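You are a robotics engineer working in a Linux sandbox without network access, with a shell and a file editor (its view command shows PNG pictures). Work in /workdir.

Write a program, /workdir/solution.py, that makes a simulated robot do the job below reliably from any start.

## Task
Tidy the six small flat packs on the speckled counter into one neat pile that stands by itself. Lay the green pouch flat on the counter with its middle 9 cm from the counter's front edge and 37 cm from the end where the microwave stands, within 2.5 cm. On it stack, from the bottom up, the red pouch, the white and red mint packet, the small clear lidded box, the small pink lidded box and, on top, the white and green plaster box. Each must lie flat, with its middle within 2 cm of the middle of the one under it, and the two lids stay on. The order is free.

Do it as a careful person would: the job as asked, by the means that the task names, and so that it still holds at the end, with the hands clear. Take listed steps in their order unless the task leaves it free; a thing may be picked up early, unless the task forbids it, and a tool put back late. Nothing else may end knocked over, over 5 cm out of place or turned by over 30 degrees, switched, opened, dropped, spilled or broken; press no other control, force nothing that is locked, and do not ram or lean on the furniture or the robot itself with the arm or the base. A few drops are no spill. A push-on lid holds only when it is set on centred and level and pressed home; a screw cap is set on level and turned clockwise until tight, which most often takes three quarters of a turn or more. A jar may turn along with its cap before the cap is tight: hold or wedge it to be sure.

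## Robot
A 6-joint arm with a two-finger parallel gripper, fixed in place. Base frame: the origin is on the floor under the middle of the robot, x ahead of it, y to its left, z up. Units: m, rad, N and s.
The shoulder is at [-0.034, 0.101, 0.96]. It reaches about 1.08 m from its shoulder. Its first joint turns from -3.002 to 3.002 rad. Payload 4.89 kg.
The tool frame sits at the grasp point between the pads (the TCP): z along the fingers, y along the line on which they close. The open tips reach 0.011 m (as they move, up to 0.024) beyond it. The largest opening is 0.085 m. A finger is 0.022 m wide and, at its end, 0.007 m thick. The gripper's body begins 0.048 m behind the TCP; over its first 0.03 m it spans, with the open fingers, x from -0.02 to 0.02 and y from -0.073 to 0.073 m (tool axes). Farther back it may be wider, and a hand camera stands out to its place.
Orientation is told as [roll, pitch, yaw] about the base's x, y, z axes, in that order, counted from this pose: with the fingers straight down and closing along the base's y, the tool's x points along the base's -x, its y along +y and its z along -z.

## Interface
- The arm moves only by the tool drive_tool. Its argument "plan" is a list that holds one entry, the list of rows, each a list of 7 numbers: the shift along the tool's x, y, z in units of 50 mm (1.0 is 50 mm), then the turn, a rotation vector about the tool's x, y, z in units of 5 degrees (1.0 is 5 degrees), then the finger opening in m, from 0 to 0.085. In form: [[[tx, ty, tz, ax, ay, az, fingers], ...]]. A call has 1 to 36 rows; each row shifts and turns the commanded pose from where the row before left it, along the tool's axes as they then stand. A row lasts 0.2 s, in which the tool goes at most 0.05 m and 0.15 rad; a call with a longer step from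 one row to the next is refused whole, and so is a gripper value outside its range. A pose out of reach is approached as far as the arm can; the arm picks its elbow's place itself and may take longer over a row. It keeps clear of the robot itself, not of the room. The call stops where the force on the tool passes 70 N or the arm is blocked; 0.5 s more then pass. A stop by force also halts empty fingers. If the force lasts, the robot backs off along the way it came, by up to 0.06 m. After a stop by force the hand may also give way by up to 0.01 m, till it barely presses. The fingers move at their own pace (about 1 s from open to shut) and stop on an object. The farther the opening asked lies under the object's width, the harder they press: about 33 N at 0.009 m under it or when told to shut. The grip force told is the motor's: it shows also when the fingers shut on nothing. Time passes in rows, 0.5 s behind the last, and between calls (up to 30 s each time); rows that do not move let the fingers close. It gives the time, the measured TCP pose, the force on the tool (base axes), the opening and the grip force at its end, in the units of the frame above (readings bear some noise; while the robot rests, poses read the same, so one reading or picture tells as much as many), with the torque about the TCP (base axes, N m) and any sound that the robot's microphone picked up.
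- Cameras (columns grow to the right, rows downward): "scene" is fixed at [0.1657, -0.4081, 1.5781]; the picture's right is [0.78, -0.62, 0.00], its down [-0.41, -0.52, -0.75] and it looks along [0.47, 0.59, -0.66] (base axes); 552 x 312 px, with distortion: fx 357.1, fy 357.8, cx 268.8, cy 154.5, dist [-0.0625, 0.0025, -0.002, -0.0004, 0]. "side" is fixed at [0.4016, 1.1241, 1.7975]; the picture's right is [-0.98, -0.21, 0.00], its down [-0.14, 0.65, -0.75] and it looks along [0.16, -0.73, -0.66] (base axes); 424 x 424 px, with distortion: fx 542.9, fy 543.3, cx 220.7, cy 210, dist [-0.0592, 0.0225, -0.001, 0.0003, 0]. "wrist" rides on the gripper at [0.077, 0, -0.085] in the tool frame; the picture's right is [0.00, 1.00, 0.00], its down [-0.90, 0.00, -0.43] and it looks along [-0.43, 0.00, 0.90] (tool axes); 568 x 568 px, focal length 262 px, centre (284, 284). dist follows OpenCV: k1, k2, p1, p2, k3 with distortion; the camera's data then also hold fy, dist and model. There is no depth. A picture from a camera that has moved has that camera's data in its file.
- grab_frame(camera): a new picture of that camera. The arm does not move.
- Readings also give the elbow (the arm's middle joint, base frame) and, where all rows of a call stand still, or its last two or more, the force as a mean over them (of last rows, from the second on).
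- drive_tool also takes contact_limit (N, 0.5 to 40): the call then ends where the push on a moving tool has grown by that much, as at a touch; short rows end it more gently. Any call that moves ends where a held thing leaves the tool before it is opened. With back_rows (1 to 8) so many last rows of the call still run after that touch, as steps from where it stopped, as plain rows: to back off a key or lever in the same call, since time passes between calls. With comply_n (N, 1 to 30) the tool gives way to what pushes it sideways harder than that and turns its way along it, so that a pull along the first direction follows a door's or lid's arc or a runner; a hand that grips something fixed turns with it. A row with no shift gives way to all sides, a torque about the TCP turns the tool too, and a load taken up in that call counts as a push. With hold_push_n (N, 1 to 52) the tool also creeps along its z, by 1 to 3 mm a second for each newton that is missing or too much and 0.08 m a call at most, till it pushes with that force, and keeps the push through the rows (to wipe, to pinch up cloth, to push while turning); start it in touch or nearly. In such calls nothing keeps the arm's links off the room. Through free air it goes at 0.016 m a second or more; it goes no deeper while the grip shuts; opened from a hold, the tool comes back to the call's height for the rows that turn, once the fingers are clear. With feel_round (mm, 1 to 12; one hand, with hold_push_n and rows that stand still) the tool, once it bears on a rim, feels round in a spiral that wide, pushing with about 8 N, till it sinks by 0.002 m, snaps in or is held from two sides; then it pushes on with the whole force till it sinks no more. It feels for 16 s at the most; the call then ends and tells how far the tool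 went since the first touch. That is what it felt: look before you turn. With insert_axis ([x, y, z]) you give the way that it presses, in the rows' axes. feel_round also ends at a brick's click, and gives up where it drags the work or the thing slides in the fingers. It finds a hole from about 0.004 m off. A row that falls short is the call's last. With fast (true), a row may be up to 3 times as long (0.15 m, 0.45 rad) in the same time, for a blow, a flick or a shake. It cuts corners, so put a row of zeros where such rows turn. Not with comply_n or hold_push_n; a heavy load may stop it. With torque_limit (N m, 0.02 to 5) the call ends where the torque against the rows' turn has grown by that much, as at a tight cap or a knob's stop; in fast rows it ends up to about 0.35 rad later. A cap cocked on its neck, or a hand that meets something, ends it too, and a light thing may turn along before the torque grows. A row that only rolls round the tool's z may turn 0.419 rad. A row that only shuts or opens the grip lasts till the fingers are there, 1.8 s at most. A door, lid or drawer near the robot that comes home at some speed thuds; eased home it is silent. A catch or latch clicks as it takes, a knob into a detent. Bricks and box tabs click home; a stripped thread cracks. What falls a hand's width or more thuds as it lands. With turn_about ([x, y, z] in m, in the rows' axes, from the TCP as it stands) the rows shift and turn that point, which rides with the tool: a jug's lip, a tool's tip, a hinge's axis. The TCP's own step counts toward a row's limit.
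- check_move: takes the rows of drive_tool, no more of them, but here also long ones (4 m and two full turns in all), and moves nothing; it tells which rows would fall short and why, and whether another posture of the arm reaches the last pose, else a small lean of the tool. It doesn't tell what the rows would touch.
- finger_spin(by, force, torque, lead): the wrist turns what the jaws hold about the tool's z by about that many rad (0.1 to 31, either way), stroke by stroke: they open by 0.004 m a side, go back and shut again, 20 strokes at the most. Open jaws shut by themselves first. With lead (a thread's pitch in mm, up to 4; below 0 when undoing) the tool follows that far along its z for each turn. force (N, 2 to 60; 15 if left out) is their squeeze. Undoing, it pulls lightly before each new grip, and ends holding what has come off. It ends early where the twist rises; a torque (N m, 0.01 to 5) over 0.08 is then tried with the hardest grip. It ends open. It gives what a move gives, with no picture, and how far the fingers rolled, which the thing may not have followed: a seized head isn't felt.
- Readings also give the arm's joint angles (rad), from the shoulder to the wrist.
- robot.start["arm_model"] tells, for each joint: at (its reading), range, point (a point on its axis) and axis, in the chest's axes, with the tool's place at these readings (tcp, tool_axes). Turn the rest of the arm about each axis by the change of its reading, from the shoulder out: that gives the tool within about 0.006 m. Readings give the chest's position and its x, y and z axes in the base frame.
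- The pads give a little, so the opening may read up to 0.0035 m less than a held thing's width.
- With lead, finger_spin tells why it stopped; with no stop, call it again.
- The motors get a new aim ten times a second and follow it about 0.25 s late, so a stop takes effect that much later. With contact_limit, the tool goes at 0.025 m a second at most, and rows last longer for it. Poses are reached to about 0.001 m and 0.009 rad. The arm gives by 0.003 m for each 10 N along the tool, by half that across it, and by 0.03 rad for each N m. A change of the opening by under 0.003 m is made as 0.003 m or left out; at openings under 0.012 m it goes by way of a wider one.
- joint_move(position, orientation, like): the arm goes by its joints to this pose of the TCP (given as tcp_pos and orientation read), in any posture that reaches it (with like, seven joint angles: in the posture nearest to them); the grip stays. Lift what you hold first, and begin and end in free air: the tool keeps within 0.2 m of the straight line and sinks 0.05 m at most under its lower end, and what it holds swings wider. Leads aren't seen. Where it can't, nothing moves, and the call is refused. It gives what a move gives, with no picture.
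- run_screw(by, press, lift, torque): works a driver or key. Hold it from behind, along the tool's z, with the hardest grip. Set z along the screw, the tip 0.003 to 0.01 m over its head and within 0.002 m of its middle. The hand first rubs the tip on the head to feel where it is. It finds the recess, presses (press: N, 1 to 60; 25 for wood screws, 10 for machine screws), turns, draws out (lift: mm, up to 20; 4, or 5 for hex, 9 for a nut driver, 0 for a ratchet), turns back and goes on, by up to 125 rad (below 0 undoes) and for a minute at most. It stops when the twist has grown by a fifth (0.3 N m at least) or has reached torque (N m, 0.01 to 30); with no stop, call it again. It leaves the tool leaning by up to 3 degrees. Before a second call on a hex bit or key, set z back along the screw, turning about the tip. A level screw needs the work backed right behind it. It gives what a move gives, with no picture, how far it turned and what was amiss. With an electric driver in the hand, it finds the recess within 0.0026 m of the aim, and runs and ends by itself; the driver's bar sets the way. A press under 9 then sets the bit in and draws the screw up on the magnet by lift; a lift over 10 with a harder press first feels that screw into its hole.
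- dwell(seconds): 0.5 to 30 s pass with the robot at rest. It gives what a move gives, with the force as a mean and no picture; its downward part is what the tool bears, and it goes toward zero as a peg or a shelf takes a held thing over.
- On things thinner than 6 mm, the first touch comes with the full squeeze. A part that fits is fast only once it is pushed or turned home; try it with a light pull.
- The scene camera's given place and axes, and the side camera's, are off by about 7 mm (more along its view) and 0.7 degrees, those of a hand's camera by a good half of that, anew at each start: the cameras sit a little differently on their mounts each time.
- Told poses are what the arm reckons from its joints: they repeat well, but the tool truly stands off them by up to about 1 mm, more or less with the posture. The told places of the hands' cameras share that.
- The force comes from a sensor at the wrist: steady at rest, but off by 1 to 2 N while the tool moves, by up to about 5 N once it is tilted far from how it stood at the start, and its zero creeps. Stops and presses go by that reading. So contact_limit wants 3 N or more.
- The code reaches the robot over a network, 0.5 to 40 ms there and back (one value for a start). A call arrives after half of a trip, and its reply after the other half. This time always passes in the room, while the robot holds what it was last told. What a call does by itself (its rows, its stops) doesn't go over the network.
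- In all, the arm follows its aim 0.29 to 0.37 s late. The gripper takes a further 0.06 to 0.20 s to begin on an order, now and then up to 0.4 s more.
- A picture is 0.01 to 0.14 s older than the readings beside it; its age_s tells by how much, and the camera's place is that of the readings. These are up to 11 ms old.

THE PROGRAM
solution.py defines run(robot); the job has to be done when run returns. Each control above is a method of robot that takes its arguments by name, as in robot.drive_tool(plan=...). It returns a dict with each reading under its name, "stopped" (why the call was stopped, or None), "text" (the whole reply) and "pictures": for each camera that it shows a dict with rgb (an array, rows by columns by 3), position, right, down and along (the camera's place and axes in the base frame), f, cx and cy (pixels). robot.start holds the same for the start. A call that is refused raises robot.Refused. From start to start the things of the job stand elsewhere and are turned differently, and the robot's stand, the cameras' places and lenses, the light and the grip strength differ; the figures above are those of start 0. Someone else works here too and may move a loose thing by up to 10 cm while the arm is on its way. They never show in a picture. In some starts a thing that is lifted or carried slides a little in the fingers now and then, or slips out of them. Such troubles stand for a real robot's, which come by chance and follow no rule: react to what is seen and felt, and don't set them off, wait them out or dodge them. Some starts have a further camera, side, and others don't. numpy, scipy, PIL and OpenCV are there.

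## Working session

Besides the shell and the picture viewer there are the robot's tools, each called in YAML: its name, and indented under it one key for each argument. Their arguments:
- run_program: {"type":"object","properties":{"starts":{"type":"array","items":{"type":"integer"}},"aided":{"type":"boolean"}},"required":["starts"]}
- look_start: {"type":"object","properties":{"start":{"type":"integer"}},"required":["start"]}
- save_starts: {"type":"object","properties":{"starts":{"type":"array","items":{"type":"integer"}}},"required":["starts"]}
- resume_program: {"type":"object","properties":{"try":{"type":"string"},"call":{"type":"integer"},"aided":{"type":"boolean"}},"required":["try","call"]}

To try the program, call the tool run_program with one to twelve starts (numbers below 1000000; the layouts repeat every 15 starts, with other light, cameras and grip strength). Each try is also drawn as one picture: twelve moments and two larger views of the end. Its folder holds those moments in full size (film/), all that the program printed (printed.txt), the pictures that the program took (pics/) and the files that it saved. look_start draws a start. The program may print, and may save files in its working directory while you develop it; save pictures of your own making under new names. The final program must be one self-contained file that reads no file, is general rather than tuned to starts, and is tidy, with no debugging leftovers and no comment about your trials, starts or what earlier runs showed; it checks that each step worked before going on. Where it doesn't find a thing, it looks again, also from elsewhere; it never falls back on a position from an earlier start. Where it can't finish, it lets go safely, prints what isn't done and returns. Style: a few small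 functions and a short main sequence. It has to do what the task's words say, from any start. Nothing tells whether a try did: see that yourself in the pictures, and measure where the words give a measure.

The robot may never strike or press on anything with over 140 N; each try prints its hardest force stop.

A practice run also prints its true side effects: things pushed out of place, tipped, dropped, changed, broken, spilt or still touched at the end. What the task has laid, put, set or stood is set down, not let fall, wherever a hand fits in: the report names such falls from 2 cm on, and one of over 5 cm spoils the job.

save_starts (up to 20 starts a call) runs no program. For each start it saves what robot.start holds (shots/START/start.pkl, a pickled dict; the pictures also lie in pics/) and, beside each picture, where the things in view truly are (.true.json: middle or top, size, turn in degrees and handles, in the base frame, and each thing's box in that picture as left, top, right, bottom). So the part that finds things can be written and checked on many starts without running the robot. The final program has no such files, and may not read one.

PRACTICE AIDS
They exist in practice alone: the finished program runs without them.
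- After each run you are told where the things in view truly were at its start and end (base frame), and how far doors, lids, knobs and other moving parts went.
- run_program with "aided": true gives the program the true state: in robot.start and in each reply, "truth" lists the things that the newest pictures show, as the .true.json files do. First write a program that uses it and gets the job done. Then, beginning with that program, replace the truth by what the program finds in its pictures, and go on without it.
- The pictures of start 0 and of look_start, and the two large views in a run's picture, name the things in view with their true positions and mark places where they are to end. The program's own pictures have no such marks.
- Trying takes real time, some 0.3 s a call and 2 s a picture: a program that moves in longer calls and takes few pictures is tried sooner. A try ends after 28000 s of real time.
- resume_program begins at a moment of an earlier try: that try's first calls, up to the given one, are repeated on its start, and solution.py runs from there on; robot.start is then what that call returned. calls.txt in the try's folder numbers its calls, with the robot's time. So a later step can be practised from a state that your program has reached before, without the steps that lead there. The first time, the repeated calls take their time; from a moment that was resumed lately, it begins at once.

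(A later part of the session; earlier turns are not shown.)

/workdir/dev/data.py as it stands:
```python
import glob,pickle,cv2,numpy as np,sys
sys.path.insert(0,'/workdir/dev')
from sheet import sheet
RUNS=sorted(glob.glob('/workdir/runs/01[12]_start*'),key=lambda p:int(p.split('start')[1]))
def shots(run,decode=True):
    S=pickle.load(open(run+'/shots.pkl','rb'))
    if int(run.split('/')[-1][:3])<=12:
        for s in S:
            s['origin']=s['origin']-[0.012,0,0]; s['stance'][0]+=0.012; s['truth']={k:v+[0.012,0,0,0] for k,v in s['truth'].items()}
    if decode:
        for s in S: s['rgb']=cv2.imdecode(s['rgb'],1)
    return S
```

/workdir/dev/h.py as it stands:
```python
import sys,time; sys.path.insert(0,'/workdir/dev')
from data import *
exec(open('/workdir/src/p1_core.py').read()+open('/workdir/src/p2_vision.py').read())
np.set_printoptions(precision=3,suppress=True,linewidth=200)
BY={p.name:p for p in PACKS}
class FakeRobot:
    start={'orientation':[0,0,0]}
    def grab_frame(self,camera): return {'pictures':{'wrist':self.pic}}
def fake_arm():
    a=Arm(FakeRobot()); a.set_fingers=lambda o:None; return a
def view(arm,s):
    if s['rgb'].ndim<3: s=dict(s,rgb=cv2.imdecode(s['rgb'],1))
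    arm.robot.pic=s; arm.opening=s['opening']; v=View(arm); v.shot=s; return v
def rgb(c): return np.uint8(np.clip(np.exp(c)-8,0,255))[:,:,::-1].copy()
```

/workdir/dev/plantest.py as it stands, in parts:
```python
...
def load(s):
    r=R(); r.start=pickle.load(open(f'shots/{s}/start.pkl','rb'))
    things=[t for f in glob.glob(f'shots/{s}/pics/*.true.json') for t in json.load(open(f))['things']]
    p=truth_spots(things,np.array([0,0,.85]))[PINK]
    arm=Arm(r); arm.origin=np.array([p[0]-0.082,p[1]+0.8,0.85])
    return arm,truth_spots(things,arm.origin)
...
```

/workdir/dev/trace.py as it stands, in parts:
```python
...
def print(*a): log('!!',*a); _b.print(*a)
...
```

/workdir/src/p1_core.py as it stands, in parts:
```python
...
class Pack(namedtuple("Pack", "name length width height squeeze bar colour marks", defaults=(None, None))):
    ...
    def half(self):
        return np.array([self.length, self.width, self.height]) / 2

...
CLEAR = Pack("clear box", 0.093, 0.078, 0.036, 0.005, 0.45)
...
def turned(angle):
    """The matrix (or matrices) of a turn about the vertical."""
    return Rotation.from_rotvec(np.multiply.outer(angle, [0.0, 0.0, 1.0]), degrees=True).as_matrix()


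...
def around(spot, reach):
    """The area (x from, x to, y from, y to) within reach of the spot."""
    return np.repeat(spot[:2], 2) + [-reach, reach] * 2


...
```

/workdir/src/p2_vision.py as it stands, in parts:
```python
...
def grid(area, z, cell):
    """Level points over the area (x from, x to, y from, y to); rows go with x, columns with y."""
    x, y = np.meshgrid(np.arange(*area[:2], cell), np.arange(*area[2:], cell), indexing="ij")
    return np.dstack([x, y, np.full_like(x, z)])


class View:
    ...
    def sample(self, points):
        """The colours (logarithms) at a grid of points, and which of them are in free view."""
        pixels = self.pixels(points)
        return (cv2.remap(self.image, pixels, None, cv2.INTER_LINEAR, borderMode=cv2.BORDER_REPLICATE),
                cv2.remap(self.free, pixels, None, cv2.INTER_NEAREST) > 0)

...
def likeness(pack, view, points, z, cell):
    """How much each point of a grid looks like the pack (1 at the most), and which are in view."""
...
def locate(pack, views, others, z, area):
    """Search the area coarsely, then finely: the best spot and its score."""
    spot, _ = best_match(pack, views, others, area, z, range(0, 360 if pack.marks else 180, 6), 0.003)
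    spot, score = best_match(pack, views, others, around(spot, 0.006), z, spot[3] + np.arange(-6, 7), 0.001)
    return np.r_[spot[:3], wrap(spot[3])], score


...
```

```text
truly, at the end (base frame, m): kelp pouch middle [0.68, 0.182, 0.853], turned -90.0 degrees; kitchen counter top [0.688, -0.65, 0.85], turned -90.0 degrees; chilli pouch middle [0.681, 0.182, 0.86], turned -90.0 degrees; mint packet middle [0.679, 0.181, 0.868], turned 91.0 degrees; food box middle [0.678, 0.182, 0.886], turned -179.0 degrees; food box middle [0.679, 0.182, 0.919], turned 180.0 degrees; food box lid middle [0.678, 0.182, 0.904], turned -179.0 degrees; plaster box middle [0.68, 0.182, 0.947], turned 90.0 degrees; food box lid middle [0.679, 0.182, 0.934], turned 180.0 degrees; microwave time dial middle [0.771, 0.092, 1.007], turned to -0.0 degrees (shut 0.0, open 330.0); microwave stop button middle [0.78, 0.114, 0.899], slid to -0.0 (shut 0.0, open 0.002); microwave door middle [0.796, 0.336, 1.001], turned to 0.0 degrees (shut 0.0, open 100.0); microwave start button middle [0.78, 0.07, 0.899], slid to -0.0 (shut 0.0, open 0.002); counter second drawer middle [0.795, 0.1, 0.724], slid to 0.0 (shut 0.0, open 0.37); microwave turntable middle [0.976, 0.328, 0.898], turned to 0.0 degrees (shut 0.0, open 90.0); air fryer temperature dial middle [0.866, -0.145, 1.08], turned to 0.0 degrees (shut 0.0, open 270.0)
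truly, parts that move: toaster cancel button slides from 0 (shut) to 2 (open) mm: -0 at the start, -0 to -0 on the way, -0 at the end; toaster browning dial turns from 0 (shut) to 250 (open) degrees: 100 at the start, 100 to 100 on the way, 100 at the end; air fryer temperature dial turns from 0 (shut) to 270 (open) degrees: 0 at the start, 0 to 0 on the way, 0 at the end; air fryer timer dial turns from 0 (shut) to 270 (open) degrees: 0 at the start, 0 to 0 on the way, 0 at the end; toaster lever slides from 0 (shut) to 76 (open) mm: -0 at the start, -0 to -0 on the way, -0 at the end; microwave time dial turns from 0 (shut) to 330 (open) degrees: -0 at the start, -0 to -0 on the way, -0 at the end; microwave start button slides from 0 (shut) to 2 (open) mm: -0 at the start, -0 to -0 on the way, -0 at the end; air fryer basket slides from 0 (shut) to 195 (open) mm: 0 at the start, 0 to 0 on the way, 0 at the end
The pile is complete.

start 104: the program ran to its end; ended at 527 s after 341 calls; force stops 0; side effects: none; picture: runs/020_start104/film.png
truly, at the start (base frame, m): kelp pouch middle [0.695, 0.477, 0.853], turned 180.0 degrees; chilli pouch middle [0.73, 0.303, 0.853], turned 180.0 degrees; mint packet middle [0.635, 0.062, 0.854], turned 90.0 degrees; food box middle [0.67, -0.12, 0.864], turned 180.0 degrees; food box middle [0.67, -0.25, 0.861], turned 180.0 degrees; food box lid middle [0.67, -0.12, 0.882], turned 180.0 degrees; plaster box middle [0.795, -0.243, 0.859], turned -123.0 degrees; food box lid middle [0.67, -0.25, 0.876], turned 180.0 degrees; microwave time dial middle [0.771, 0.091, 1.007], turned to -0.0 degrees (shut 0.0, open 330.0); microwave door middle [0.796, 0.336, 1.001], turned to 0.0 degrees (shut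 0.0, open 100.0); microwave stop button middle [0.78, 0.113, 0.899], slid to -0.0 (shut 0.0, open 0.002); microwave start button middle [0.78, 0.069, 0.899], slid to -0.0 (shut 0.0, open 0.002); counter second drawer middle [0.795, 0.1, 0.724], slid to 0.0 (shut 0.0, open 0.37)
truly, at the end (base frame, m): kelp pouch middle [0.682, 0.18, 0.853], turned -90.0 degrees; chilli pouch middle [0.681, 0.179, 0.86], turned -90.0 degrees; mint packet middle [0.677, 0.18, 0.868], turned 91.0 degrees; food box middle [0.679, 0.179, 0.886], turned 180.0 degrees; food box middle [0.679, 0.18, 0.919], turned 180.0 degrees; food box lid middle [0.679, 0.179, 0.904], turned 180.0 degrees; plaster box middle [0.678, 0.179, 0.947], turned -91.0 degrees; food box lid middle [0.679, 0.18, 0.934], turned 180.0 degrees; microwave time dial middle [0.771, 0.091, 1.007], turned to -0.0 degrees (shut 0.0, open 330.0); microwave stop button middle [0.78, 0.113, 0.899], slid to -0.0 (shut 0.0, open 0.002); microwave door middle [0.796, 0.336, 1.001], turned to 0.0 degrees (shut 0.0, open 100.0); microwave start button middle [0.78, 0.069, 0.899], slid to -0.0 (shut 0.0, open 0.002); counter second drawer middle [0.795, 0.1, 0.724], slid to 0.0 (shut 0.0, open 0.37); microwave turntable middle [0.977, 0.327, 0.898], turned to 0.0 degrees (shut 0.0, open 90.0); air fryer temperature dial middle [0.866, -0.145, 1.08], turned to 0.0 degrees (shut 0.0, open 270.0); counter first drawer middle [0.795, 0.4, 0.724], slid to 0.0 (shut 0.0, open 0.37)
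truly, parts that move: microwave time dial turns from 0 (shut) to 330 (open) degrees: -0 at the start, -0 to -0 on the way, -0 at the end; microwave door turns from 0 (shut) to 100 (open) degrees: 0 at the start, 0 to 0 on the way, 0 at the end; microwave stop button slides from 0 (shut) to 2 (open) mm: -0 at the start, -0 to -0 on the way, -0 at the end; microwave start button slides from 0 (shut) to 2 (open) mm: -0 at the start, -0 to -0 on the way, -0 at the end; counter second drawer slides from 0 (shut) to 370 (open) mm: 0 at the start, 0 to 0 on the way, 0 at the end; air fryer temperature dial turns from 0 (shut) to 270 (open) degrees: 0 at the start, 0 to 0 on the way, 0 at the end; microwave turntable turns from 0 (shut) to 90 (open) degrees: 0 at the start, 0 to 0 on the way, 0 at the end; air fryer timer dial turns from 0 (shut) to 270 (open) degrees: 0 at the start, 0 to 0 on the way, 0 at the end
The pile is complete.

start 105: the program ran to its end; ended at 1464 s after 880 calls; force stops 0; side effects: none; picture: runs/020_start105/film.png
truly, at the start (base frame, m): kelp pouch middle [0.661, 0.512, 0.853], turned 180.0 degrees; kitchen counter top [0.638, -0.6, 0.85], turned -90.0 degrees; chilli pouch middle [0.653, 0.357, 0.853], turned 180.0 degrees; mint packet middle [0.596, 0.11, 0.854], turned 90.0 degrees; food box middle [0.62, -0.07, 0.864], turned 180.0 degrees; food box middle [0.62, -0.2, 0.861], turned 180.0 degrees; food box lid middle [0.62, -0.07, 0.882], turned 180.0 degrees; plaster box middle [0.741, 0.013, 0.859], turned 45.0 degrees; food box lid middle [0.62, -0.2, 0.876], turned 180.0 degrees; microwave door middle [0.746, 0.386, 1.001], turned to 0.0 degrees (shut 0.0, open 100.0); microwave time dial middle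 [0.721, 0.141, 1.007], turned to -0.0 degrees (shut 0.0, open 330.0); microwave stop button middle [0.73, 0.163, 0.899], slid to -0.0 (shut 0.0, open 0.002)
truly, at the end (base frame, m): kelp pouch middle [0.629, 0.229, 0.853], turned -90.0 degrees; kitchen counter top [0.638, -0.6, 0.85], turned -90.0 degrees; chilli pouch middle [0.629, 0.223, 0.86], turned -90.0 degrees; mint packet middle [0.629, 0.232, 0.868], turned 90.0 degrees; food box middle [0.626, 0.123, 0.864], turned 177.0 degrees; food box middle [0.62, -0.2, 0.861], turned 180.0 degrees; food box lid middle [0.626, 0.123, 0.882], turned 177.0 degrees; plaster box middle [0.741, 0.013, 0.859], turned 45.0 degrees; food box lid middle [0.62, -0.2, 0.876], turned 180.0 degrees; microwave door middle [0.746, 0.386, 1.001], turned to 0.0 degrees (shut 0.0, open 100.0); microwave time dial middle [0.721, 0.141, 1.007], turned to -0.0 degrees (shut 0.0, open 330.0); microwave stop button middle [0.73, 0.163, 0.899], slid to -0.0 (shut 0.0, open 0.002); counter first drawer middle [0.745, 0.45, 0.724], slid to 0.0 (shut 0.0, open 0.37); microwave turntable middle [0.927, 0.377, 0.898], turned to 0.0 degrees (shut 0.0, open 90.0); microwave start button middle [0.73, 0.119, 0.899], slid to -0.0 (shut 0.0, open 0.002); kimchi fridge dial middle [0.512, 0.75, 0.74], turned to 0.0 degrees (shut 0.0, open 90.0)
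truly, parts that move: microwave door turns from 0 (shut) to 100 (open) degrees: 0 at the start, 0 to 0 on the way, 0 at the end; microwave time dial turns from 0 (shut) to 330 (open) degrees: -0 at the start, -0 to -0 on the way, -0 at the end; microwave stop button slides from 0 (shut) to 2 (open) mm: -0 at the start, -0 to -0 on the way, -0 at the end; microwave turntable turns from 0 (shut) to 90 (open) degrees: 0 at the start, 0 to 0 on the way, 0 at the end; counter first drawer slides from 0 (shut) to 370 (open) mm: 0 at the start, 0 to 0 on the way, 0 at the end; microwave start button slides from 0 (shut) to 2 (open) mm: -0 at the start, -0 to -0 on the way, -0 at the end; kimchi fridge dial turns from 0 (shut) to 90 (open) degrees: 0 at the start, 0 to 0 on the way, 0 at the end; counter second drawer slides from 0 (shut) to 370 (open) mm: 0 at the start, 0 to 0 on the way, 0 at the end
Looking again: the mint packet slipped out of the fingers
Looking again: a move ended early (out of reach)
Not done. Still to be stacked: clear box, pink box, plaster box

start 106: the program ran to its end; ended at 538 s after 361 calls; force stops 0; side effects: none; picture: runs/020_start106/film.png
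truly, at the start (base frame, m): kelp pouch middle [0.697, 0.507, 0.853], turned 180.0 degrees; chilli pouch middle [0.708, 0.352, 0.853], turned 180.0 degrees; mint packet middle [0.741, 0.114, 0.854], turned 90.0 degrees; food box middle [0.67, -0.07, 0.864], turned 180.0 degrees; food box middle [0.67, -0.2, 0.861], turned 180.0 degrees; food box lid middle [0.67, -0.07, 0.882], turned 180.0 degrees; plaster box middle [0.831, -0.121, 0.859], turned -115.0 degrees; food box lid middle [0.67, -0.2, 0.876], turned 180.0 degrees; microwave time dial middle [0.771, 0.141, 1.007], turned to -0.0 degrees (shut 0.0, open 330.0); microwave door middle [0.796, 0.386, 1.001], turned to 0.0 degrees (shut 0.0, open 100.0)
truly, at the end (base frame, m): kelp pouch middle [0.678, 0.233, 0.853], turned -90.0 degrees; chilli pouch middle [0.679, 0.232, 0.86], turned -90.0 degrees; mint packet middle [0.678, 0.231, 0.868], turned 91.0 degrees; food box middle [0.676, 0.231, 0.886], turned 179.0 degrees; food box middle [0.678, 0.232, 0.919], turned 180.0 degrees; food box lid middle [0.676, 0.231, 0.904], turned 179.0 degrees; plaster box middle [0.679, 0.231, 0.947], turned -90.0 degrees; food box lid middle [0.678, 0.232, 0.934], turned 180.0 degrees; microwave time dial middle [0.771, 0.141, 1.007], turned to -0.0 degrees (shut 0.0, open 330.0); microwave stop button middle [0.78, 0.163, 0.899], slid to -0.0 (shut 0.0, open 0.002); microwave door middle [0.796, 0.386, 1.001], turned to 0.0 degrees (shut 0.0, open 100.0); microwave start button middle [0.78, 0.119, 0.899], slid to -0.0 (shut 0.0, open 0.002); counter second drawer middle [0.795, 0.15, 0.724], slid to 0.0 (shut 0.0, open 0.37); microwave turntable middle [0.977, 0.377, 0.898], turned to 0.0 degrees (shut 0.0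, open 90.0); air fryer temperature dial middle [0.866, -0.095, 1.08], turned to 0.0 degrees (shut 0.0, open 270.0); counter first drawer middle [0.795, 0.45, 0.724], slid to 0.0 (shut 0.0, open 0.37)
truly, parts that move: microwave time dial turns from 0 (shut) to 330 (open) degrees: -0 at the start, -0 to -0 on the way, -0 at the end; microwave door turns from 0 (shut) to 100 (open) degrees: 0 at the start, 0 to 0 on the way, 0 at the end; microwave stop button slides from 0 (shut) to 2 (open) mm: -0 at the start, -0 to -0 on the way, -0 at the end; microwave turntable turns from 0 (shut) to 90 (open) degrees: 0 at the start, 0 to 0 on the way, 0 at the end; counter first drawer slides from 0 (shut) to 370 (open) mm: 0 at the start, 0 to 0 on the way, 0 at the end; microwave start button slides from 0 (shut) to 2 (open) mm: -0 at the start, -0 to -0 on the way, -0 at the end; kimchi fridge dial turns from 0 (shut) to 90 (open) degrees: 0 at the start, 0 to 0 on the way, 0 at the end; counter second drawer slides from 0 (shut) to 370 (open) mm: 0 at the start, 0 to 0 on the way, 0 at the end
Looking again: there is no pack under the fingers
The pile is complete.

start 107: the program ran to its end; ended at 492 s after 327 calls; force stops 0; side effects: none; picture: runs/020_start107/film.png
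truly, at the start (base frame, m): kelp pouch middle [0.596, 0.494, 0.853], turned 180.0 degrees; kitchen counter top [0.638, -0.6, 0.85], turned -90.0 degrees; chilli pouch middle [0.602, 0.359, 0.853], turned 180.0 degrees; mint packet middle [0.642, 0.014, 0.854], turned 90.0 degrees; food box middle [0.62, -0.07, 0.864], turned 180.0 degrees; food box middle [0.62, -0.2, 0.861], turned 180.0 degrees; food box lid middle [0.62, -0.07, 0.882], turned 180.0 degrees; plaster box middle [0.671, 0.131, 0.859], turned 93.0 degrees; food box lid middle [0.62, -0.2, 0.876], turned 180.0 degrees; microwave door middle [0.746, 0.386, 1.001], turned to 0.0 degrees (shut 0.0, open 100.0)
truly, at the end (base frame, m): kelp pouch middle [0.628, 0.232, 0.853], turned -90.0 degrees; kitchen counter top [0.638, -0.6, 0.85], turned -90.0 degrees; chilli pouch middle [0.629, 0.232, 0.86], turned -90.0 degrees; mint packet middle [0.629, 0.233, 0.868], turned 91.0 degrees; food box middle [0.627, 0.232, 0.886], turned -179.0 degrees; food box middle [0.628, 0.233, 0.919], turned -180.0 degrees; food box lid middle [0.627, 0.232, 0.904], turned -179.0 degrees; plaster box middle [0.629, 0.232, 0.947], turned 89.0 degrees; food box lid middle [0.628, 0.233, 0.934], turned -180.0 degrees; microwave time dial middle [0.721, 0.141, 1.007], turned to -0.0 degrees (shut 0.0, open 330.0); microwave stop button middle [0.73, 0.163, 0.899], slid to -0.0 (shut 0.0, open 0.002); microwave door middle [0.746, 0.386, 1.001], turned to 0.0 degrees (shut 0.0, open 100.0); microwave start button middle [0.73, 0.119, 0.899], slid to -0.0 (shut 0.0, open 0.002); counter second drawer middle [0.745, 0.15, 0.724], slid to 0.0 (shut 0.0, open 0.37); microwave turntable middle [0.927, 0.377, 0.898], turned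 to 0.0 degrees (shut 0.0, open 90.0); air fryer temperature dial middle [0.816, -0.095, 1.08], turned to 0.0 degrees (shut 0.0, open 270.0)
truly, parts that move: microwave door turns from 0 (shut) to 100 (open) degrees: 0 at the start, 0 to 0 on the way, 0 at the end; microwave time dial turns from 0 (shut) to 330 (open) degrees: -0 at the start, -0 to -0 on the way, -0 at the end; microwave stop button slides from 0 (shut) to 2 (open) mm: -0 at the start, -0 to -0 on the way, -0 at the end; microwave turntable turns from 0 (shut) to 90 (open) degrees: 0 at the start, 0 to 0 on the way, 0 at the end; counter first drawer slides from 0 (shut) to 370 (open) mm: 0 at the start, 0 to 0 on the way, 0 at the end; microwave start button slides from 0 (shut) to 2 (open) mm: -0 at the start, -0 to -0 on the way, -0 at the end; kimchi fridge dial turns from 0 (shut) to 90 (open) degrees: 0 at the start, 0 to 0 on the way, 0 at the end; counter second drawer slides from 0 (shut) to 370 (open) mm: 0 at the start, 0 to 0 on the way, 0 at the end
The pile is complete.

start 108: the program ran to its end; ended at 723 s after 454 calls; force stops 0; side effects: none; picture: runs/020_start108/film.png
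truly, at the start (base frame, m): kelp pouch middle [0.659, 0.459, 0.853], turned -180.0 degrees; chilli pouch middle [0.636, 0.323, 0.853], turned -180.0 degrees; mint packet middle [0.597, -0.025, 0.854], turned 90.0 degrees; food box middle [0.62, -0.12, 0.864], turned -180.0 degrees; food box middle [0.62, -0.25, 0.861], turned -180.0 degrees; food box lid middle [0.62, -0.12, 0.882], turned -180.0 degrees; plaster box middle [0.742, -0.1, 0.859], turned 35.0 degrees; food box lid middle [0.62, -0.25, 0.876], turned -180.0 degrees; air fryer temperature dial middle [0.816, -0.145, 1.08], turned to 0.0 degrees (shut 0.0, open 270.0); air fryer timer dial middle [0.816, -0.235, 1.08], turned to 0.0 degrees (shut 0.0, open 270.0); microwave time dial middle [0.721, 0.092, 1.007], turned to -0.0 degrees (shut 0.0, open 330.0); toaster cancel button middle [0.603, -0.405, 0.888], slid to -0.0 (shut 0.0, open 0.002); toaster lever middle [0.709, -0.435, 0.976], slid to -0.0 (shut 0.0, open 0.076); microwave start button middle [0.73, 0.07, 0.899], slid to -0.0 (shut 0.0, open 0.002); toaster middle [0.74, -0.435, 0.945], turned -90.0 degrees; toaster browning dial middle [0.6, -0.465, 0.888], turned to 100.0 degrees (shut 0.0, open 250.0)
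truly, at the end (base frame, m): kelp pouch middle [0.63, 0.18, 0.853], turned -90.0 degrees; chilli pouch middle [0.631, 0.179, 0.86], turned -90.0 degrees; mint packet middle [0.629, 0.183, 0.868], turned 90.0 degrees; food box middle [0.628, 0.18, 0.886], turned -180.0 degrees; food box middle [0.628, 0.18, 0.919], turned 180.0 degrees; food box lid middle [0.628, 0.18, 0.904], turned -180.0 degrees; plaster box middle [0.63, 0.18, 0.947], turned 90.0 degrees; food box lid middle [0.628, 0.18, 0.934], turned 180.0 degrees; microwave time dial middle [0.721, 0.092, 1.007], turned to -0.0 degrees (shut 0.0, open 330.0); microwave stop button middle [0.73, 0.114, 0.899], slid to -0.0 (shut 0.0, open 0.002); microwave door middle [0.746, 0.336, 1.001], turned to 0.0 degrees (shut 0.0, open 100.0); microwave start button middle [0.73, 0.07, 0.899], slid to -0.0 (shut 0.0, open 0.002); counter second drawer middle [0.745, 0.1, 0.724], slid to 0.0 (shut 0.0, open 0.37); microwave turntable middle [0.926, 0.328, 0.898], turned to 0.0 degrees (shut 0.0, open 90.0); air fryer temperature dial middle [0.816, -0.145, 1.08], turned to 0.0 degrees (shut 0.0, open 270.0); counter first drawer middle [0.745, 0.4, 0.724], slid to 0.0 (shut 0.0, open 0.37)
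truly, parts that move: air fryer temperature dial turns from 0 (shut) to 270 (open) degrees: 0 at the start, 0 to 0 on the way, 0 at the end; air fryer timer dial turns from 0 (shut) to 270 (open) degrees: 0 at the start, 0 to 0 on the way, 0 at the end; microwave time dial turns from 0 (shut) to 330 (open) degrees: -0 at the start, -0 to -0 on the way, -0 at the end; toaster cancel button slides from 0 (shut) to 2 (open) mm: -0 at the start, -0 to -0 on the way, -0 at the end; toaster lever slides from 0 (shut) to 76 (open) mm: -0 at the start, -0 to -0 on the way, -0 at the end; microwave start button slides from 0 (shut) to 2 (open) mm: -0 at the start, -0 to -0 on the way, -0 at the end; toaster browning dial turns from 0 (shut) to 250 (open) degrees: 100 at the start, 100 to 100 on the way, 100 at the end; air fryer basket slides from 0 (shut) to 195 (open) mm: 0 at the start, 0 to 0 on the way, 0 at the end
The pile is complete.

start 109: the program ran to its end; ended at 1544 s after 944 calls; force stops 0; side effects: none; picture: runs/020_start109/film.png
truly, at the start (base frame, m): kelp pouch middle [0.705, 0.549, 0.853], turned -180.0 degrees; chilli pouch middle [0.718, 0.402, 0.853], turned -180.0 degrees; mint packet middle [0.684, 0.11, 0.854], turned 90.0 degrees; food box middle [0.72, -0.07, 0.864], turned -180.0 degrees; food box middle [0.72, -0.2, 0.861], turned -180.0 degrees; food box lid middle [0.72, -0.07, 0.882], turned -180.0 degrees; plaster box middle [0.851, -0.012, 0.859], turned -107.0 degrees; food box lid middle [0.72, -0.2, 0.876], turned -180.0 degrees; microwave time dial middle [0.821, 0.142, 1.007], turned to -0.0 degrees (shut 0.0, open 330.0); microwave start button middle [0.83, 0.12, 0.899], slid to -0.0 (shut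 0.0, open 0.002); microwave stop button middle [0.83, 0.164, 0.899], slid to -0.0 (shut 0.0, open 0.002); air fryer temperature dial middle [0.916, -0.095, 1.08], turned to 0.0 degrees (shut 0.0, open 270.0); microwave door middle [0.846, 0.386, 1.001], turned to 0.0 degrees (shut 0.0, open 100.0); air fryer timer dial middle [0.916, -0.185, 1.08], turned to 0.0 degrees (shut 0.0, open 270.0)
truly, at the end (base frame, m): kelp pouch middle [0.728, 0.23, 0.853], turned -90.0 degrees; kitchen counter top [0.738, -0.6, 0.85], turned -90.0 degrees; chilli pouch middle [0.73, 0.23, 0.86], turned -90.0 degrees; mint packet middle [0.729, 0.237, 0.868], turned 89.0 degrees; food box middle [0.73, 0.135, 0.864], turned 179.0 degrees; food box lid middle [0.73, 0.135, 0.882], turned 179.0 degrees; plaster box middle [0.851, -0.012, 0.859], turned -107.0 degrees; food box lid middle [0.72, -0.2, 0.876], turned -180.0 degrees; microwave stop button middle [0.83, 0.164, 0.899], slid to -0.0 (shut 0.0, open 0.002); microwave time dial middle [0.821, 0.142, 1.007], turned to -0.0 degrees (shut 0.0, open 330.0); microwave start button middle [0.83, 0.12, 0.899], slid to -0.0 (shut 0.0, open 0.002); microwave door middle [0.846, 0.386, 1.001], turned to 0.0 degrees (shut 0.0, open 100.0); counter second drawer middle [0.845, 0.15, 0.724], slid to 0.0 (shut 0.0, open 0.37); microwave turntable middle [1.026, 0.378, 0.898], turned to 0.0 degrees (shut 0.0, open 90.0); air fryer temperature dial middle [0.916, -0.095, 1.08], turned to 0.0 degrees (shut 0.0, open 270.0); counter first drawer middle [0.845, 0.45, 0.724], slid to 0.0 (shut 0.0, open 0.37)
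truly, parts that move: microwave time dial turns from 0 (shut) to 330 (open) degrees: -0 at the start, -0 to -0 on the way, -0 at the end; microwave start button slides from 0 (shut) to 2 (open) mm: -0 at the start, -0 to -0 on the way, -0 at the end; microwave stop button slides from 0 (shut) to 2 (open) mm: -0 at the start, -0 to -0 on the way, -0 at the end; air fryer temperature dial turns from 0 (shut) to 270 (open) degrees: 0 at the start, 0 to 0 on the way, 0 at the end; microwave door turns from 0 (shut) to 100 (open) degrees: 0 at the start, 0 to 0 on the way, 0 at the end; air fryer timer dial turns from 0 (shut) to 270 (open) degrees: 0 at the start, 0 to 0 on the way, 0 at the end; air fryer basket slides from 0 (shut) to 195 (open) mm: 0 at the start, 0 to 0 on the way, 0 at the end; counter second drawer slides from 0 (shut) to 370 (open) mm: 0 at the start, 0 to 0 on the way, 0 at the end
Not done. Still to be stacked: clear box, pink box, plaster box

start 110: the program ran to its end; ended at 966 s after 612 calls; force stops 0; side effects: none; picture: runs/020_start110/film.png
truly, at the start (base frame, m): kelp pouch middle [0.72, 0.495, 0.853], turned -180.0 degrees; kitchen counter top [0.738, -0.65, 0.85], turned -90.0 degrees; chilli pouch middle [0.747, 0.356, 0.853], turned -180.0 degrees; mint packet middle [0.826, -0.163, 0.854], turned 90.0 degrees; food box middle [0.72, -0.12, 0.864], turned -180.0 degrees; food box middle [0.72, -0.25, 0.861], turned -180.0 degrees; food box lid middle [0.72, -0.12, 0.882], turned -180.0 degrees; plaster box middle [0.877, -0.053, 0.859], turned -27.0 degrees; food box lid middle [0.72, -0.25, 0.876], turned -180.0 degrees; microwave time dial middle [0.821, 0.092, 1.007], turned to -0.0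 degrees (shut 0.0, open 330.0); microwave stop button middle [0.83, 0.114, 0.899], slid to -0.0 (shut 0.0, open 0.002); microwave start button middle [0.83, 0.07, 0.899], slid to -0.0 (shut 0.0, open 0.002); microwave door middle [0.846, 0.336, 1.001], turned to 0.0 degrees (shut 0.0, open 100.0)
truly, at the end (base frame, m): kelp pouch middle [0.728, 0.178, 0.853], turned -90.0 degrees; kitchen counter top [0.738, -0.65, 0.85], turned -90.0 degrees; chilli pouch middle [0.729, 0.177, 0.86], turned -90.0 degrees; mint packet middle [0.728, 0.18, 0.868], turned 89.0 degrees; food box middle [0.729, 0.177, 0.886], turned 179.0 degrees; food box middle [0.729, 0.178, 0.919], turned -180.0 degrees; food box lid middle [0.729, 0.177, 0.904], turned 179.0 degrees; plaster box middle [0.729, 0.178, 0.947], turned 0.0 degrees; food box lid middle [0.729, 0.178, 0.934], turned -180.0 degrees; microwave time dial middle [0.821, 0.092, 1.007], turned to -0.0 degrees (shut 0.0, open 330.0); microwave stop button middle [0.83, 0.114, 0.899], slid to -0.0 (shut 0.0, open 0.002); microwave door middle [0.846, 0.336, 1.001], turned to 0.0 degrees (shut 0.0, open 100.0); microwave start button middle [0.83, 0.07, 0.899], slid to -0.0 (shut 0.0, open 0.002); counter second drawer middle [0.845, 0.1, 0.724], slid to 0.0 (shut 0.0, open 0.37); air fryer temperature dial middle [0.916, -0.145, 1.08], turned to 0.0 degrees (shut 0.0, open 270.0); microwave turntable middle [1.026, 0.328, 0.898], turned to 0.0 degrees (shut 0.0, open 90.0)
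truly, parts that move: microwave time dial turns from 0 (shut) to 330 (open) degrees: -0 at the start, -0 to -0 on the way, -0 at the end; microwave stop button slides from 0 (shut) to 2 (open) mm: -0 at the start, -0 to -0 on the way, -0 at the end; microwave start button slides from 0 (shut) to 2 (open) mm: -0 at the start, -0 to -0 on the way, -0 at the end; microwave door turns from 0 (shut) to 100 (open) degrees: 0 at the start, 0 to 0 on the way, 0 at the end; air fryer temperature dial turns from 0 (shut) to 270 (open) degrees: 0 at the start, 0 to 0 on the way, 0 at the end; air fryer timer dial turns from 0 (shut) to 270 (open) degrees: 0 at the start, 0 to 0 on the way, 0 at the end; counter second drawer slides from 0 (shut) to 370 (open) mm: 0 at the start, 0 to 0 on the way, 0 at the end; microwave turntable turns from 0 (shut) to 90 (open) degrees: 0 at the start, 0 to 0 on the way, 0 at the end
The pile is complete.

start 111: the program ran to its end; ended at 490 s after 316 calls; force stops 0; side effects: none; picture: runs/020_start111/film.png
truly, at the start (base frame, m): kelp pouch middle [0.634, 0.545, 0.853], turned -180.0 degrees; kitchen counter top [0.638, -0.6, 0.85], turned -90.0 degrees; chilli pouch middle [0.647, 0.361, 0.853], turned -180.0 degrees; mint packet middle [0.622, 0.122, 0.854], turned 90.0 degrees; food box middle [0.62, -0.07, 0.864], turned -180.0 degrees; food box middle [0.62, -0.2, 0.861], turned -180.0 degrees; food box lid middle [0.62, -0.07, 0.882], turned -180.0 degrees; plaster box middle [0.779, -0.116, 0.859], turned 62.0 degrees; food box lid middle [0.62, -0.2, 0.876], turned -180.0 degrees; toaster cancel button middle [0.603, -0.355, 0.888], slid to -0.0 (shut 0.0, open 0.002); toaster lever middle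 [0.709, -0.385, 0.976], slid to -0.0 (shut 0.0, open 0.076); toaster browning dial middle [0.6, -0.415, 0.888], turned to 100.0 degrees (shut 0.0, open 250.0); toaster middle [0.74, -0.385, 0.945], turned -90.0 degrees; air fryer timer dial middle [0.816, -0.185, 1.08], turned to 0.0 degrees (shut 0.0, open 270.0); air fryer temperature dial middle [0.816, -0.095, 1.08], turned to 0.0 degrees (shut 0.0, open 270.0); plate middle [0.648, -0.56, 0.861], turned 90.0 degrees
truly, at the end (base frame, m): kelp pouch middle [0.629, 0.233, 0.853], turned -90.0 degrees; chilli pouch middle [0.63, 0.232, 0.86], turned -90.0 degrees; mint packet middle [0.629, 0.233, 0.868], turned 89.0 degrees; food box middle [0.627, 0.233, 0.886], turned 180.0 degrees; food box middle [0.627, 0.233, 0.919], turned 180.0 degrees; food box lid middle [0.627, 0.233, 0.904], turned 180.0 degrees; plaster box middle [0.629, 0.233, 0.947], turned 89.0 degrees; food box lid middle [0.627, 0.233, 0.934], turned 180.0 degrees; microwave time dial middle [0.721, 0.142, 1.007], turned to -0.0 degrees (shut 0.0, open 330.0); microwave stop button middle [0.73, 0.164, 0.899], slid to -0.0 (shut 0.0, open 0.002); microwave door middle [0.746, 0.386, 1.001], turned to 0.0 degrees (shut 0.0, open 100.0); microwave start button middle [0.73, 0.12, 0.899], slid to -0.0 (shut 0.0, open 0.002); counter second drawer middle [0.745, 0.15, 0.724], slid to 0.0 (shut 0.0, open 0.37); microwave turntable middle [0.926, 0.378, 0.898], turned to 0.0 degrees (shut 0.0, open 90.0); air fryer temperature dial middle [0.816, -0.095, 1.08], turned to 0.0 degrees (shut 0.0, open 270.0); counter first drawer middle [0.745, 0.45, 0.724], slid to 0.0 (shut 0.0, open 0.37)
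truly, parts that move: toaster cancel button slides from 0 (shut) to 2 (open) mm: -0 at the start, -0 to -0 on the way, -0 at the end; toaster lever slides from 0 (shut) to 76 (open) mm: -0 at the start, -0 to -0 on the way, -0 at the end; toaster browning dial turns from 0 (shut) to 250 (open) degrees: 100 at the start, 100 to 100 on the way, 100 at the end; air fryer timer dial turns from 0 (shut) to 270 (open) degrees: 0 at the start, 0 to 0 on the way, 0 at the end; air fryer temperature dial turns from 0 (shut) to 270 (open) degrees: 0 at the start, 0 to 0 on the way, 0 at the end; air fryer basket slides from 0 (shut) to 195 (open) mm: 0 at the start, 0 to 0 on the way, 0 at the end; microwave time dial turns from 0 (shut) to 330 (open) degrees: -0 at the start, -0 to -0 on the way, -0 at the end; microwave start button slides from 0 (shut) to 2 (open) mm: -0 at the start, -0 to -0 on the way, -0 at the end
The pile is complete.
```

```bash
cd /workdir; for s in 105 109; do echo == $s; grep -v "stopped stopped in row . the force\|stopped in row .*: the force" runs/020_start$s/log.txt | awk '/plan mint/{f=1} f' | head -42 | cut -c1-150; done
```

```text
== 105
 224.6 plan mint packet Carry [ 0.0506 -0.4901  0.0806  1.      5.    ] 0.08 0.06
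 239.4 closer [ 0.057 -0.49   0.     1.   ] [1.08, 1.08] 
 239.4 plan mint packet Carry [ 0.0506 -0.4901  0.0806  1.      5.    ] 0.08 0.06
 250.2 gripped 0.0587 6.7 [-0.2, -4.7, 21.1]
 255.1 !! Looking again: the mint packet slipped out of the fingers
 269.2 stock 4 
          red pouch    [ 0.089 -0.377  0.007  0.   ] [0.07, 0.92] 
          mint packet  [ 0.078 -0.546  0.    -4.   ] [1.05, -0.01, -0.11, 0.25, 0.0, 0.48]
 269.2 plan mint packet Carry [ 0.0716 -0.5456  0.0806 -4.      5.    ] 0.08 0.06
 284.8 closer [ 0.079 -0.546  0.    -4.   ] [1.05, 1.05] 
 284.8 plan mint packet Carry [ 0.0726 -0.5456  0.0806 -4.      5.    ] 0.08 0.06
 295.0 gripped 0.0601 20.7 [0.0, -0.1, 1.1]
 311.2 set down True [-0.1 -0.  -1.9] [-0.5, -0.3, 4.5] 0.0601
 331.5 stock 4 
          mint packet  [ 0.09  -0.371  0.014 -1.   ] [0.01, -0.02, -0.11, -0.09, 0.0, 1.06]
 331.5 plan clear box Carry [ 0.075  -0.669   0.0933  0.      5.    ] 0.085 0.078
 345.8 closer [ 0.082 -0.67   0.    -1.   ] [0.64, 0.64] 
 345.8 plan clear box Carry [ 0.076  -0.6699  0.0933 -1.      5.    ] 0.085 0.078
 356.3 gripped 0.0781 19.9 [-0.4, 0.4, 1.0]
 374.2 set down True [-0.2  0.6 -1.5] [-0.4, -0.8, 5.4] 0.0781
 395.1 stock 4 
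          clear box    [  0.097  -0.378   0.022 -88.   ] [0.32, 0.29, 0.22, 0.13, 0.13, 0.51]
 395.1 plan clear box Shove [ 0.088  -0.2916  0.0987  0.      5.    ] 0 [ 0.0046 -0.1329  0.      0.      0.    ]
 415.3 shoved [ 0.0923 -0.2916  0.0487  0.      5.    ] [ 0.0046 -0.1329  0.      0.      0.    ]
 429.9 stock 4 
          mint packet  [ 0.09  -0.37   0.014  1.   ] [0.01, 0.0, 1.05] 
          clear box    [ 0.086 -0.476  0.    -5.   ] [0.7, 0.29, 0.21, 0.44, 0.46, 0.44]
 429.9 plan clear box Carry [ 0.08   -0.4755  0.0933 -5.      5.    ] 0.085 0.078
 443.6 closer [ 0.086 -0.476  0.    -5.   ] [0.68, 0.68] 
 443.6 plan clear box Carry [ 0.08   -0.4755  0.0933 -5.      5.    ] 0.085 0.078
 454.0 gripped 0.0777 20.6 [-0.1, 0.2, 0.4]
 468.9 set down True [ 0.2  0.2 -1.8] [0.4, 0.0, 4.3] 0.0777
 489.1 stock 4 
          clear box    [  0.098  -0.379   0.022 -89.   ] [0.32, 0.29, 0.22, 0.13, 0.12, 0.51]
 489.1 plan clear box Shove [ 0.0905 -0.2925  0.0987  0.      5.    ] 0 [ 0.0023 -0.133   0.      0.      0.    ]
 508.2 shoved [ 0.0949 -0.2925  0.0487  0.      5.    ] [ 0.0023 -0.133   0.      0.      0.    ]
 522.7 stock 4 
          mint packet  [ 0.089 -0.367  0.014  1.   ] [0.01, 0.03, 1.05] 
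          clear box    [ 0.085 -0.477  0.    -5.   ] [0.7, 0.29, 0.21, 0.43, 0.45, 0.42]
 522.7 plan clear box Carry [ 0.079  -0.4765  0.0933 -5.      5.    ] 0.085 0.078
 535.6 closer [ 0.086 -0.477  0.    -5.   ] [0.67, 0.67] 
 535.6 plan clear box Carry [ 0.08   -0.4765  0.0933 -5.      5.    ] 0.085 0.078
== 109
 179.5 plan mint packet Carry [ 0.0396 -0.4901  0.0806  1.      5.    ] 0.08 0.06
 194.4 closer [ 0.046 -0.491  0.    -1.   ] [0.87, 0.87] 
 194.4 plan mint packet Carry [ 0.0396 -0.4909  0.0806 -1.      5.    ] 0.08 0.06
 204.9 gripped 0.0601 22.4 [-0.4, -0.2, -0.7]
 221.1 set down True [ 0.8  0.  -2.4] [0.0, 0.0, 2.4] 0.0601
 241.5 stock 4 
          mint packet  [ 0.09  -0.371  0.014  1.   ] [0.0, 0.0, -0.11, -0.08, 0.0, 1.0]
 241.5 plan clear box Carry [ 0.075  -0.6701  0.0933  1.      5.    ] 0.085 0.078
 255.6 closer [ 0.082 -0.67   0.    -1.   ] [0.64, 0.64] 
 255.6 plan clear box Carry [ 0.076  -0.6699  0.0933 -1.      5.    ] 0.085 0.078
 266.0 gripped 0.078 16.5 [-0.4, -0.4, -0.1]
 282.9 set down True [-0.5  0.1 -1.7] [-0.7, 0.2, 2.2] 0.078
 302.9 stock 4 
          clear box    [  0.098  -0.377   0.022 -88.   ] [0.3, 0.27, 0.17, 0.11, 0.11, 0.51]
 302.9 plan clear box Shove [ 0.089  -0.2906  0.0987  0.      5.    ] 0 [ 0.0043 -0.1229  0.      0.      0.    ]
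 322.6 shoved [ 0.0933 -0.2906  0.0487  0.      5.    ] [ 0.0043 -0.1229  0.      0.      0.    ]
 339.8 stock 4 
          mint packet  [ 0.09  -0.368  0.014  2.   ] [0.01, 0.0, 1.0] 
          clear box    [ 0.086 -0.466  0.    -3.   ] [0.69, 0.27, 0.16, 0.53, 0.49, 0.49]
 339.8 plan clear box Carry [ 0.08   -0.4657  0.0933 -3.      5.    ] 0.085 0.078
 354.1 closer [ 0.087 -0.465  0.    -3.   ] [0.67, 0.67] 
 354.1 plan clear box Carry [ 0.081  -0.4647  0.0933 -3.      5.    ] 0.085 0.078
 364.6 gripped 0.078 18.6 [-0.8, -0.5, -0.1]
 380.4 set down True [ 0.   0.1 -1.2] [-0.8, -0.4, 4.1] 0.078
 401.6 stock 4 
          clear box    [  0.098  -0.377   0.022 -89.   ] [0.29, 0.27, 0.16, 0.11, 0.09, 0.51]
 401.6 plan clear box Shove [ 0.0905 -0.2905  0.0987  0.      5.    ] 0 [ 0.0021 -0.123   0.      0.      0.    ]
 421.4 shoved [ 0.0949 -0.2905  0.0487  0.      5.    ] [ 0.0021 -0.123   0.      0.      0.    ]
 438.7 stock 4 
          mint packet  [ 0.09  -0.367  0.014  2.   ] [0.01, 0.0, 1.0] 
          clear box    [ 0.085 -0.466  0.    -4.   ] [0.7, 0.27, 0.17, 0.52, 0.48, 0.48]
 438.7 plan clear box Carry [ 0.079  -0.4656  0.0933 -4.      5.    ] 0.085 0.078
 452.2 closer [ 0.086 -0.465  0.    -4.   ] [0.67, 0.67] 
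 452.2 plan clear box Carry [ 0.08   -0.4646  0.0933 -4.      5.    ] 0.085 0.078
 462.6 gripped 0.078 18.0 [0.1, -0.3, 0.2]
 476.7 set down True [ 0.4 -0.7 -1.1] [-0.2, -0.1, 2.3] 0.078
 496.9 stock 4 
          clear box    [  0.098  -0.378   0.022 -89.   ] [0.28, 0.25, 0.17, 0.11, 0.1, 0.51]
 496.9 plan clear box Shove [ 0.0905 -0.2915  0.0987  0.      5.    ] 0 [ 0.0021 -0.123   0.      0.      0.    ]
 516.0 shoved [ 0.0949 -0.2915  0.0487  0.      5.    ] [ 0.0021 -0.123   0.      0.      0.    ]
 533.3 stock 4 
          mint packet  [ 0.09  -0.367  0.014  2.   ] [0.01, 0.0, 1.01] 
```

```bash
cd /workdir/dev; cat > t23.py <<'E'
from h import *
import glob,h
def mk(g):
    arm=fake_arm(); arm.origin=g['origin'].copy(); arm.bearing=g['bearing']; arm.mount=g['mount']; arm.tint=g['tint']; return view(arm,g)
def surveys(pat):
    for f in sorted(glob.glob(pat)):
        try: S=pickle.load(open(f,'rb'))
        except Exception: continue
        groups=[]
        for s in S:
            if s['tag'][0]=='survey' and len(s['tag'])>1 and isinstance(s['tag'][1],dict):
                if groups and groups[-1][0]['tag'] is s['tag']: groups[-1].append(s)
                else: groups.append([s])
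        for g in groups: yield f.split('/')[-2],g[:4],{BY[k]:v for k,v in g[0]['tag'][1].items()}
def on_pile(pat='/workdir/runs/0[12]*_start*/shots.pkl'):
    out=[]; done=set()
    for n,g,known in surveys(pat):
        if known and list(known)[-1]==CLEAR and abs(known[CLEAR][2]-0.022)<0.001 and n not in done:
            T={}
            for s in g: T.update(s['truth'])
            t=T.get('clear box',np.array([0.089,-0.37,0.022,0]))
            if abs(t[2]-0.022)>0.003 or abs(t[1]+0.37)>0.01: continue
            done.add(n); out.append((n,[mk(s) for s in g],known,t))
    return out
if __name__=='__main__':
    C=on_pile(); tiles=[]
    for n,V,known,t in C:
        O={p:s for p,s in known.items() if p!=CLEAR}
        r,sc=locate(CLEAR,V,O,0.022,around(t,0.08)); print(n,((r-t)[:2]*1000).round(),r[3],round(sc,2))
        if n in sys.argv[1:]:
            pts=grid(around(t,0.09),0.022+0.0324,0.001); col=[]
            for v in V[1:]:
                m,seen=likeness(CLEAR,v,pts,0.022,0.001); c,_=v.sample(pts)
                a=rgb(c); b=cv2.cvtColor(np.uint8(m*255*seen),8)
                P=np.array([[1,1,0],[1,-1,0],[-1,-1,0],[-1,1,0]])*CLEAR.half@turned(t[3]).T+t[:3]-pts[0,0]
                cv2.polylines(b,[np.int32(P[:,1::-1]*1000)],True,(0,255,0)); col+=[a,b]
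            tiles.append(np.hstack(col))
    cv2.imwrite('/workdir/v/clearbad.png',cv2.resize(np.vstack(tiles),None,fx=1.4,fy=1.4))
E
python t23.py 020_start105 020_start109 020_start100
```

```text
016_start3 [2. 0.] 1.0 0.52
016_start4 [2. 0.] -1.0 0.53
018_start0 [ 1. -1.] 1.0 0.55
018_start11 [0. 0.] -3.0 0.56
019_start0 [ 9. -8.] -89.0 0.53
019_start11 [ 0. -1.] -1.0 0.54
019_start5 [ 1. -1.] 0.0 0.5
020_start100 [ 0. -2.] -1.0 0.62
020_start101 [2. 0.] 0.0 0.56
020_start102 [ 1. -1.] 0.0 0.55
020_start103 [1. 0.] 1.0 0.5
020_start104 [1. 0.] -1.0 0.52
020_start105 [ 8. -8.] -88.0 0.51
020_start106 [-1. -1.] -1.0 0.56
020_start107 [ 1. -1.] 1.0 0.57
020_start108 [ 1. -1.] 1.0 0.53
020_start109 [ 9. -7.] -88.0 0.51
020_start110 [ 9. -7.] -89.0 0.5
020_start111 [1. 0.] 0.0 0.54
```

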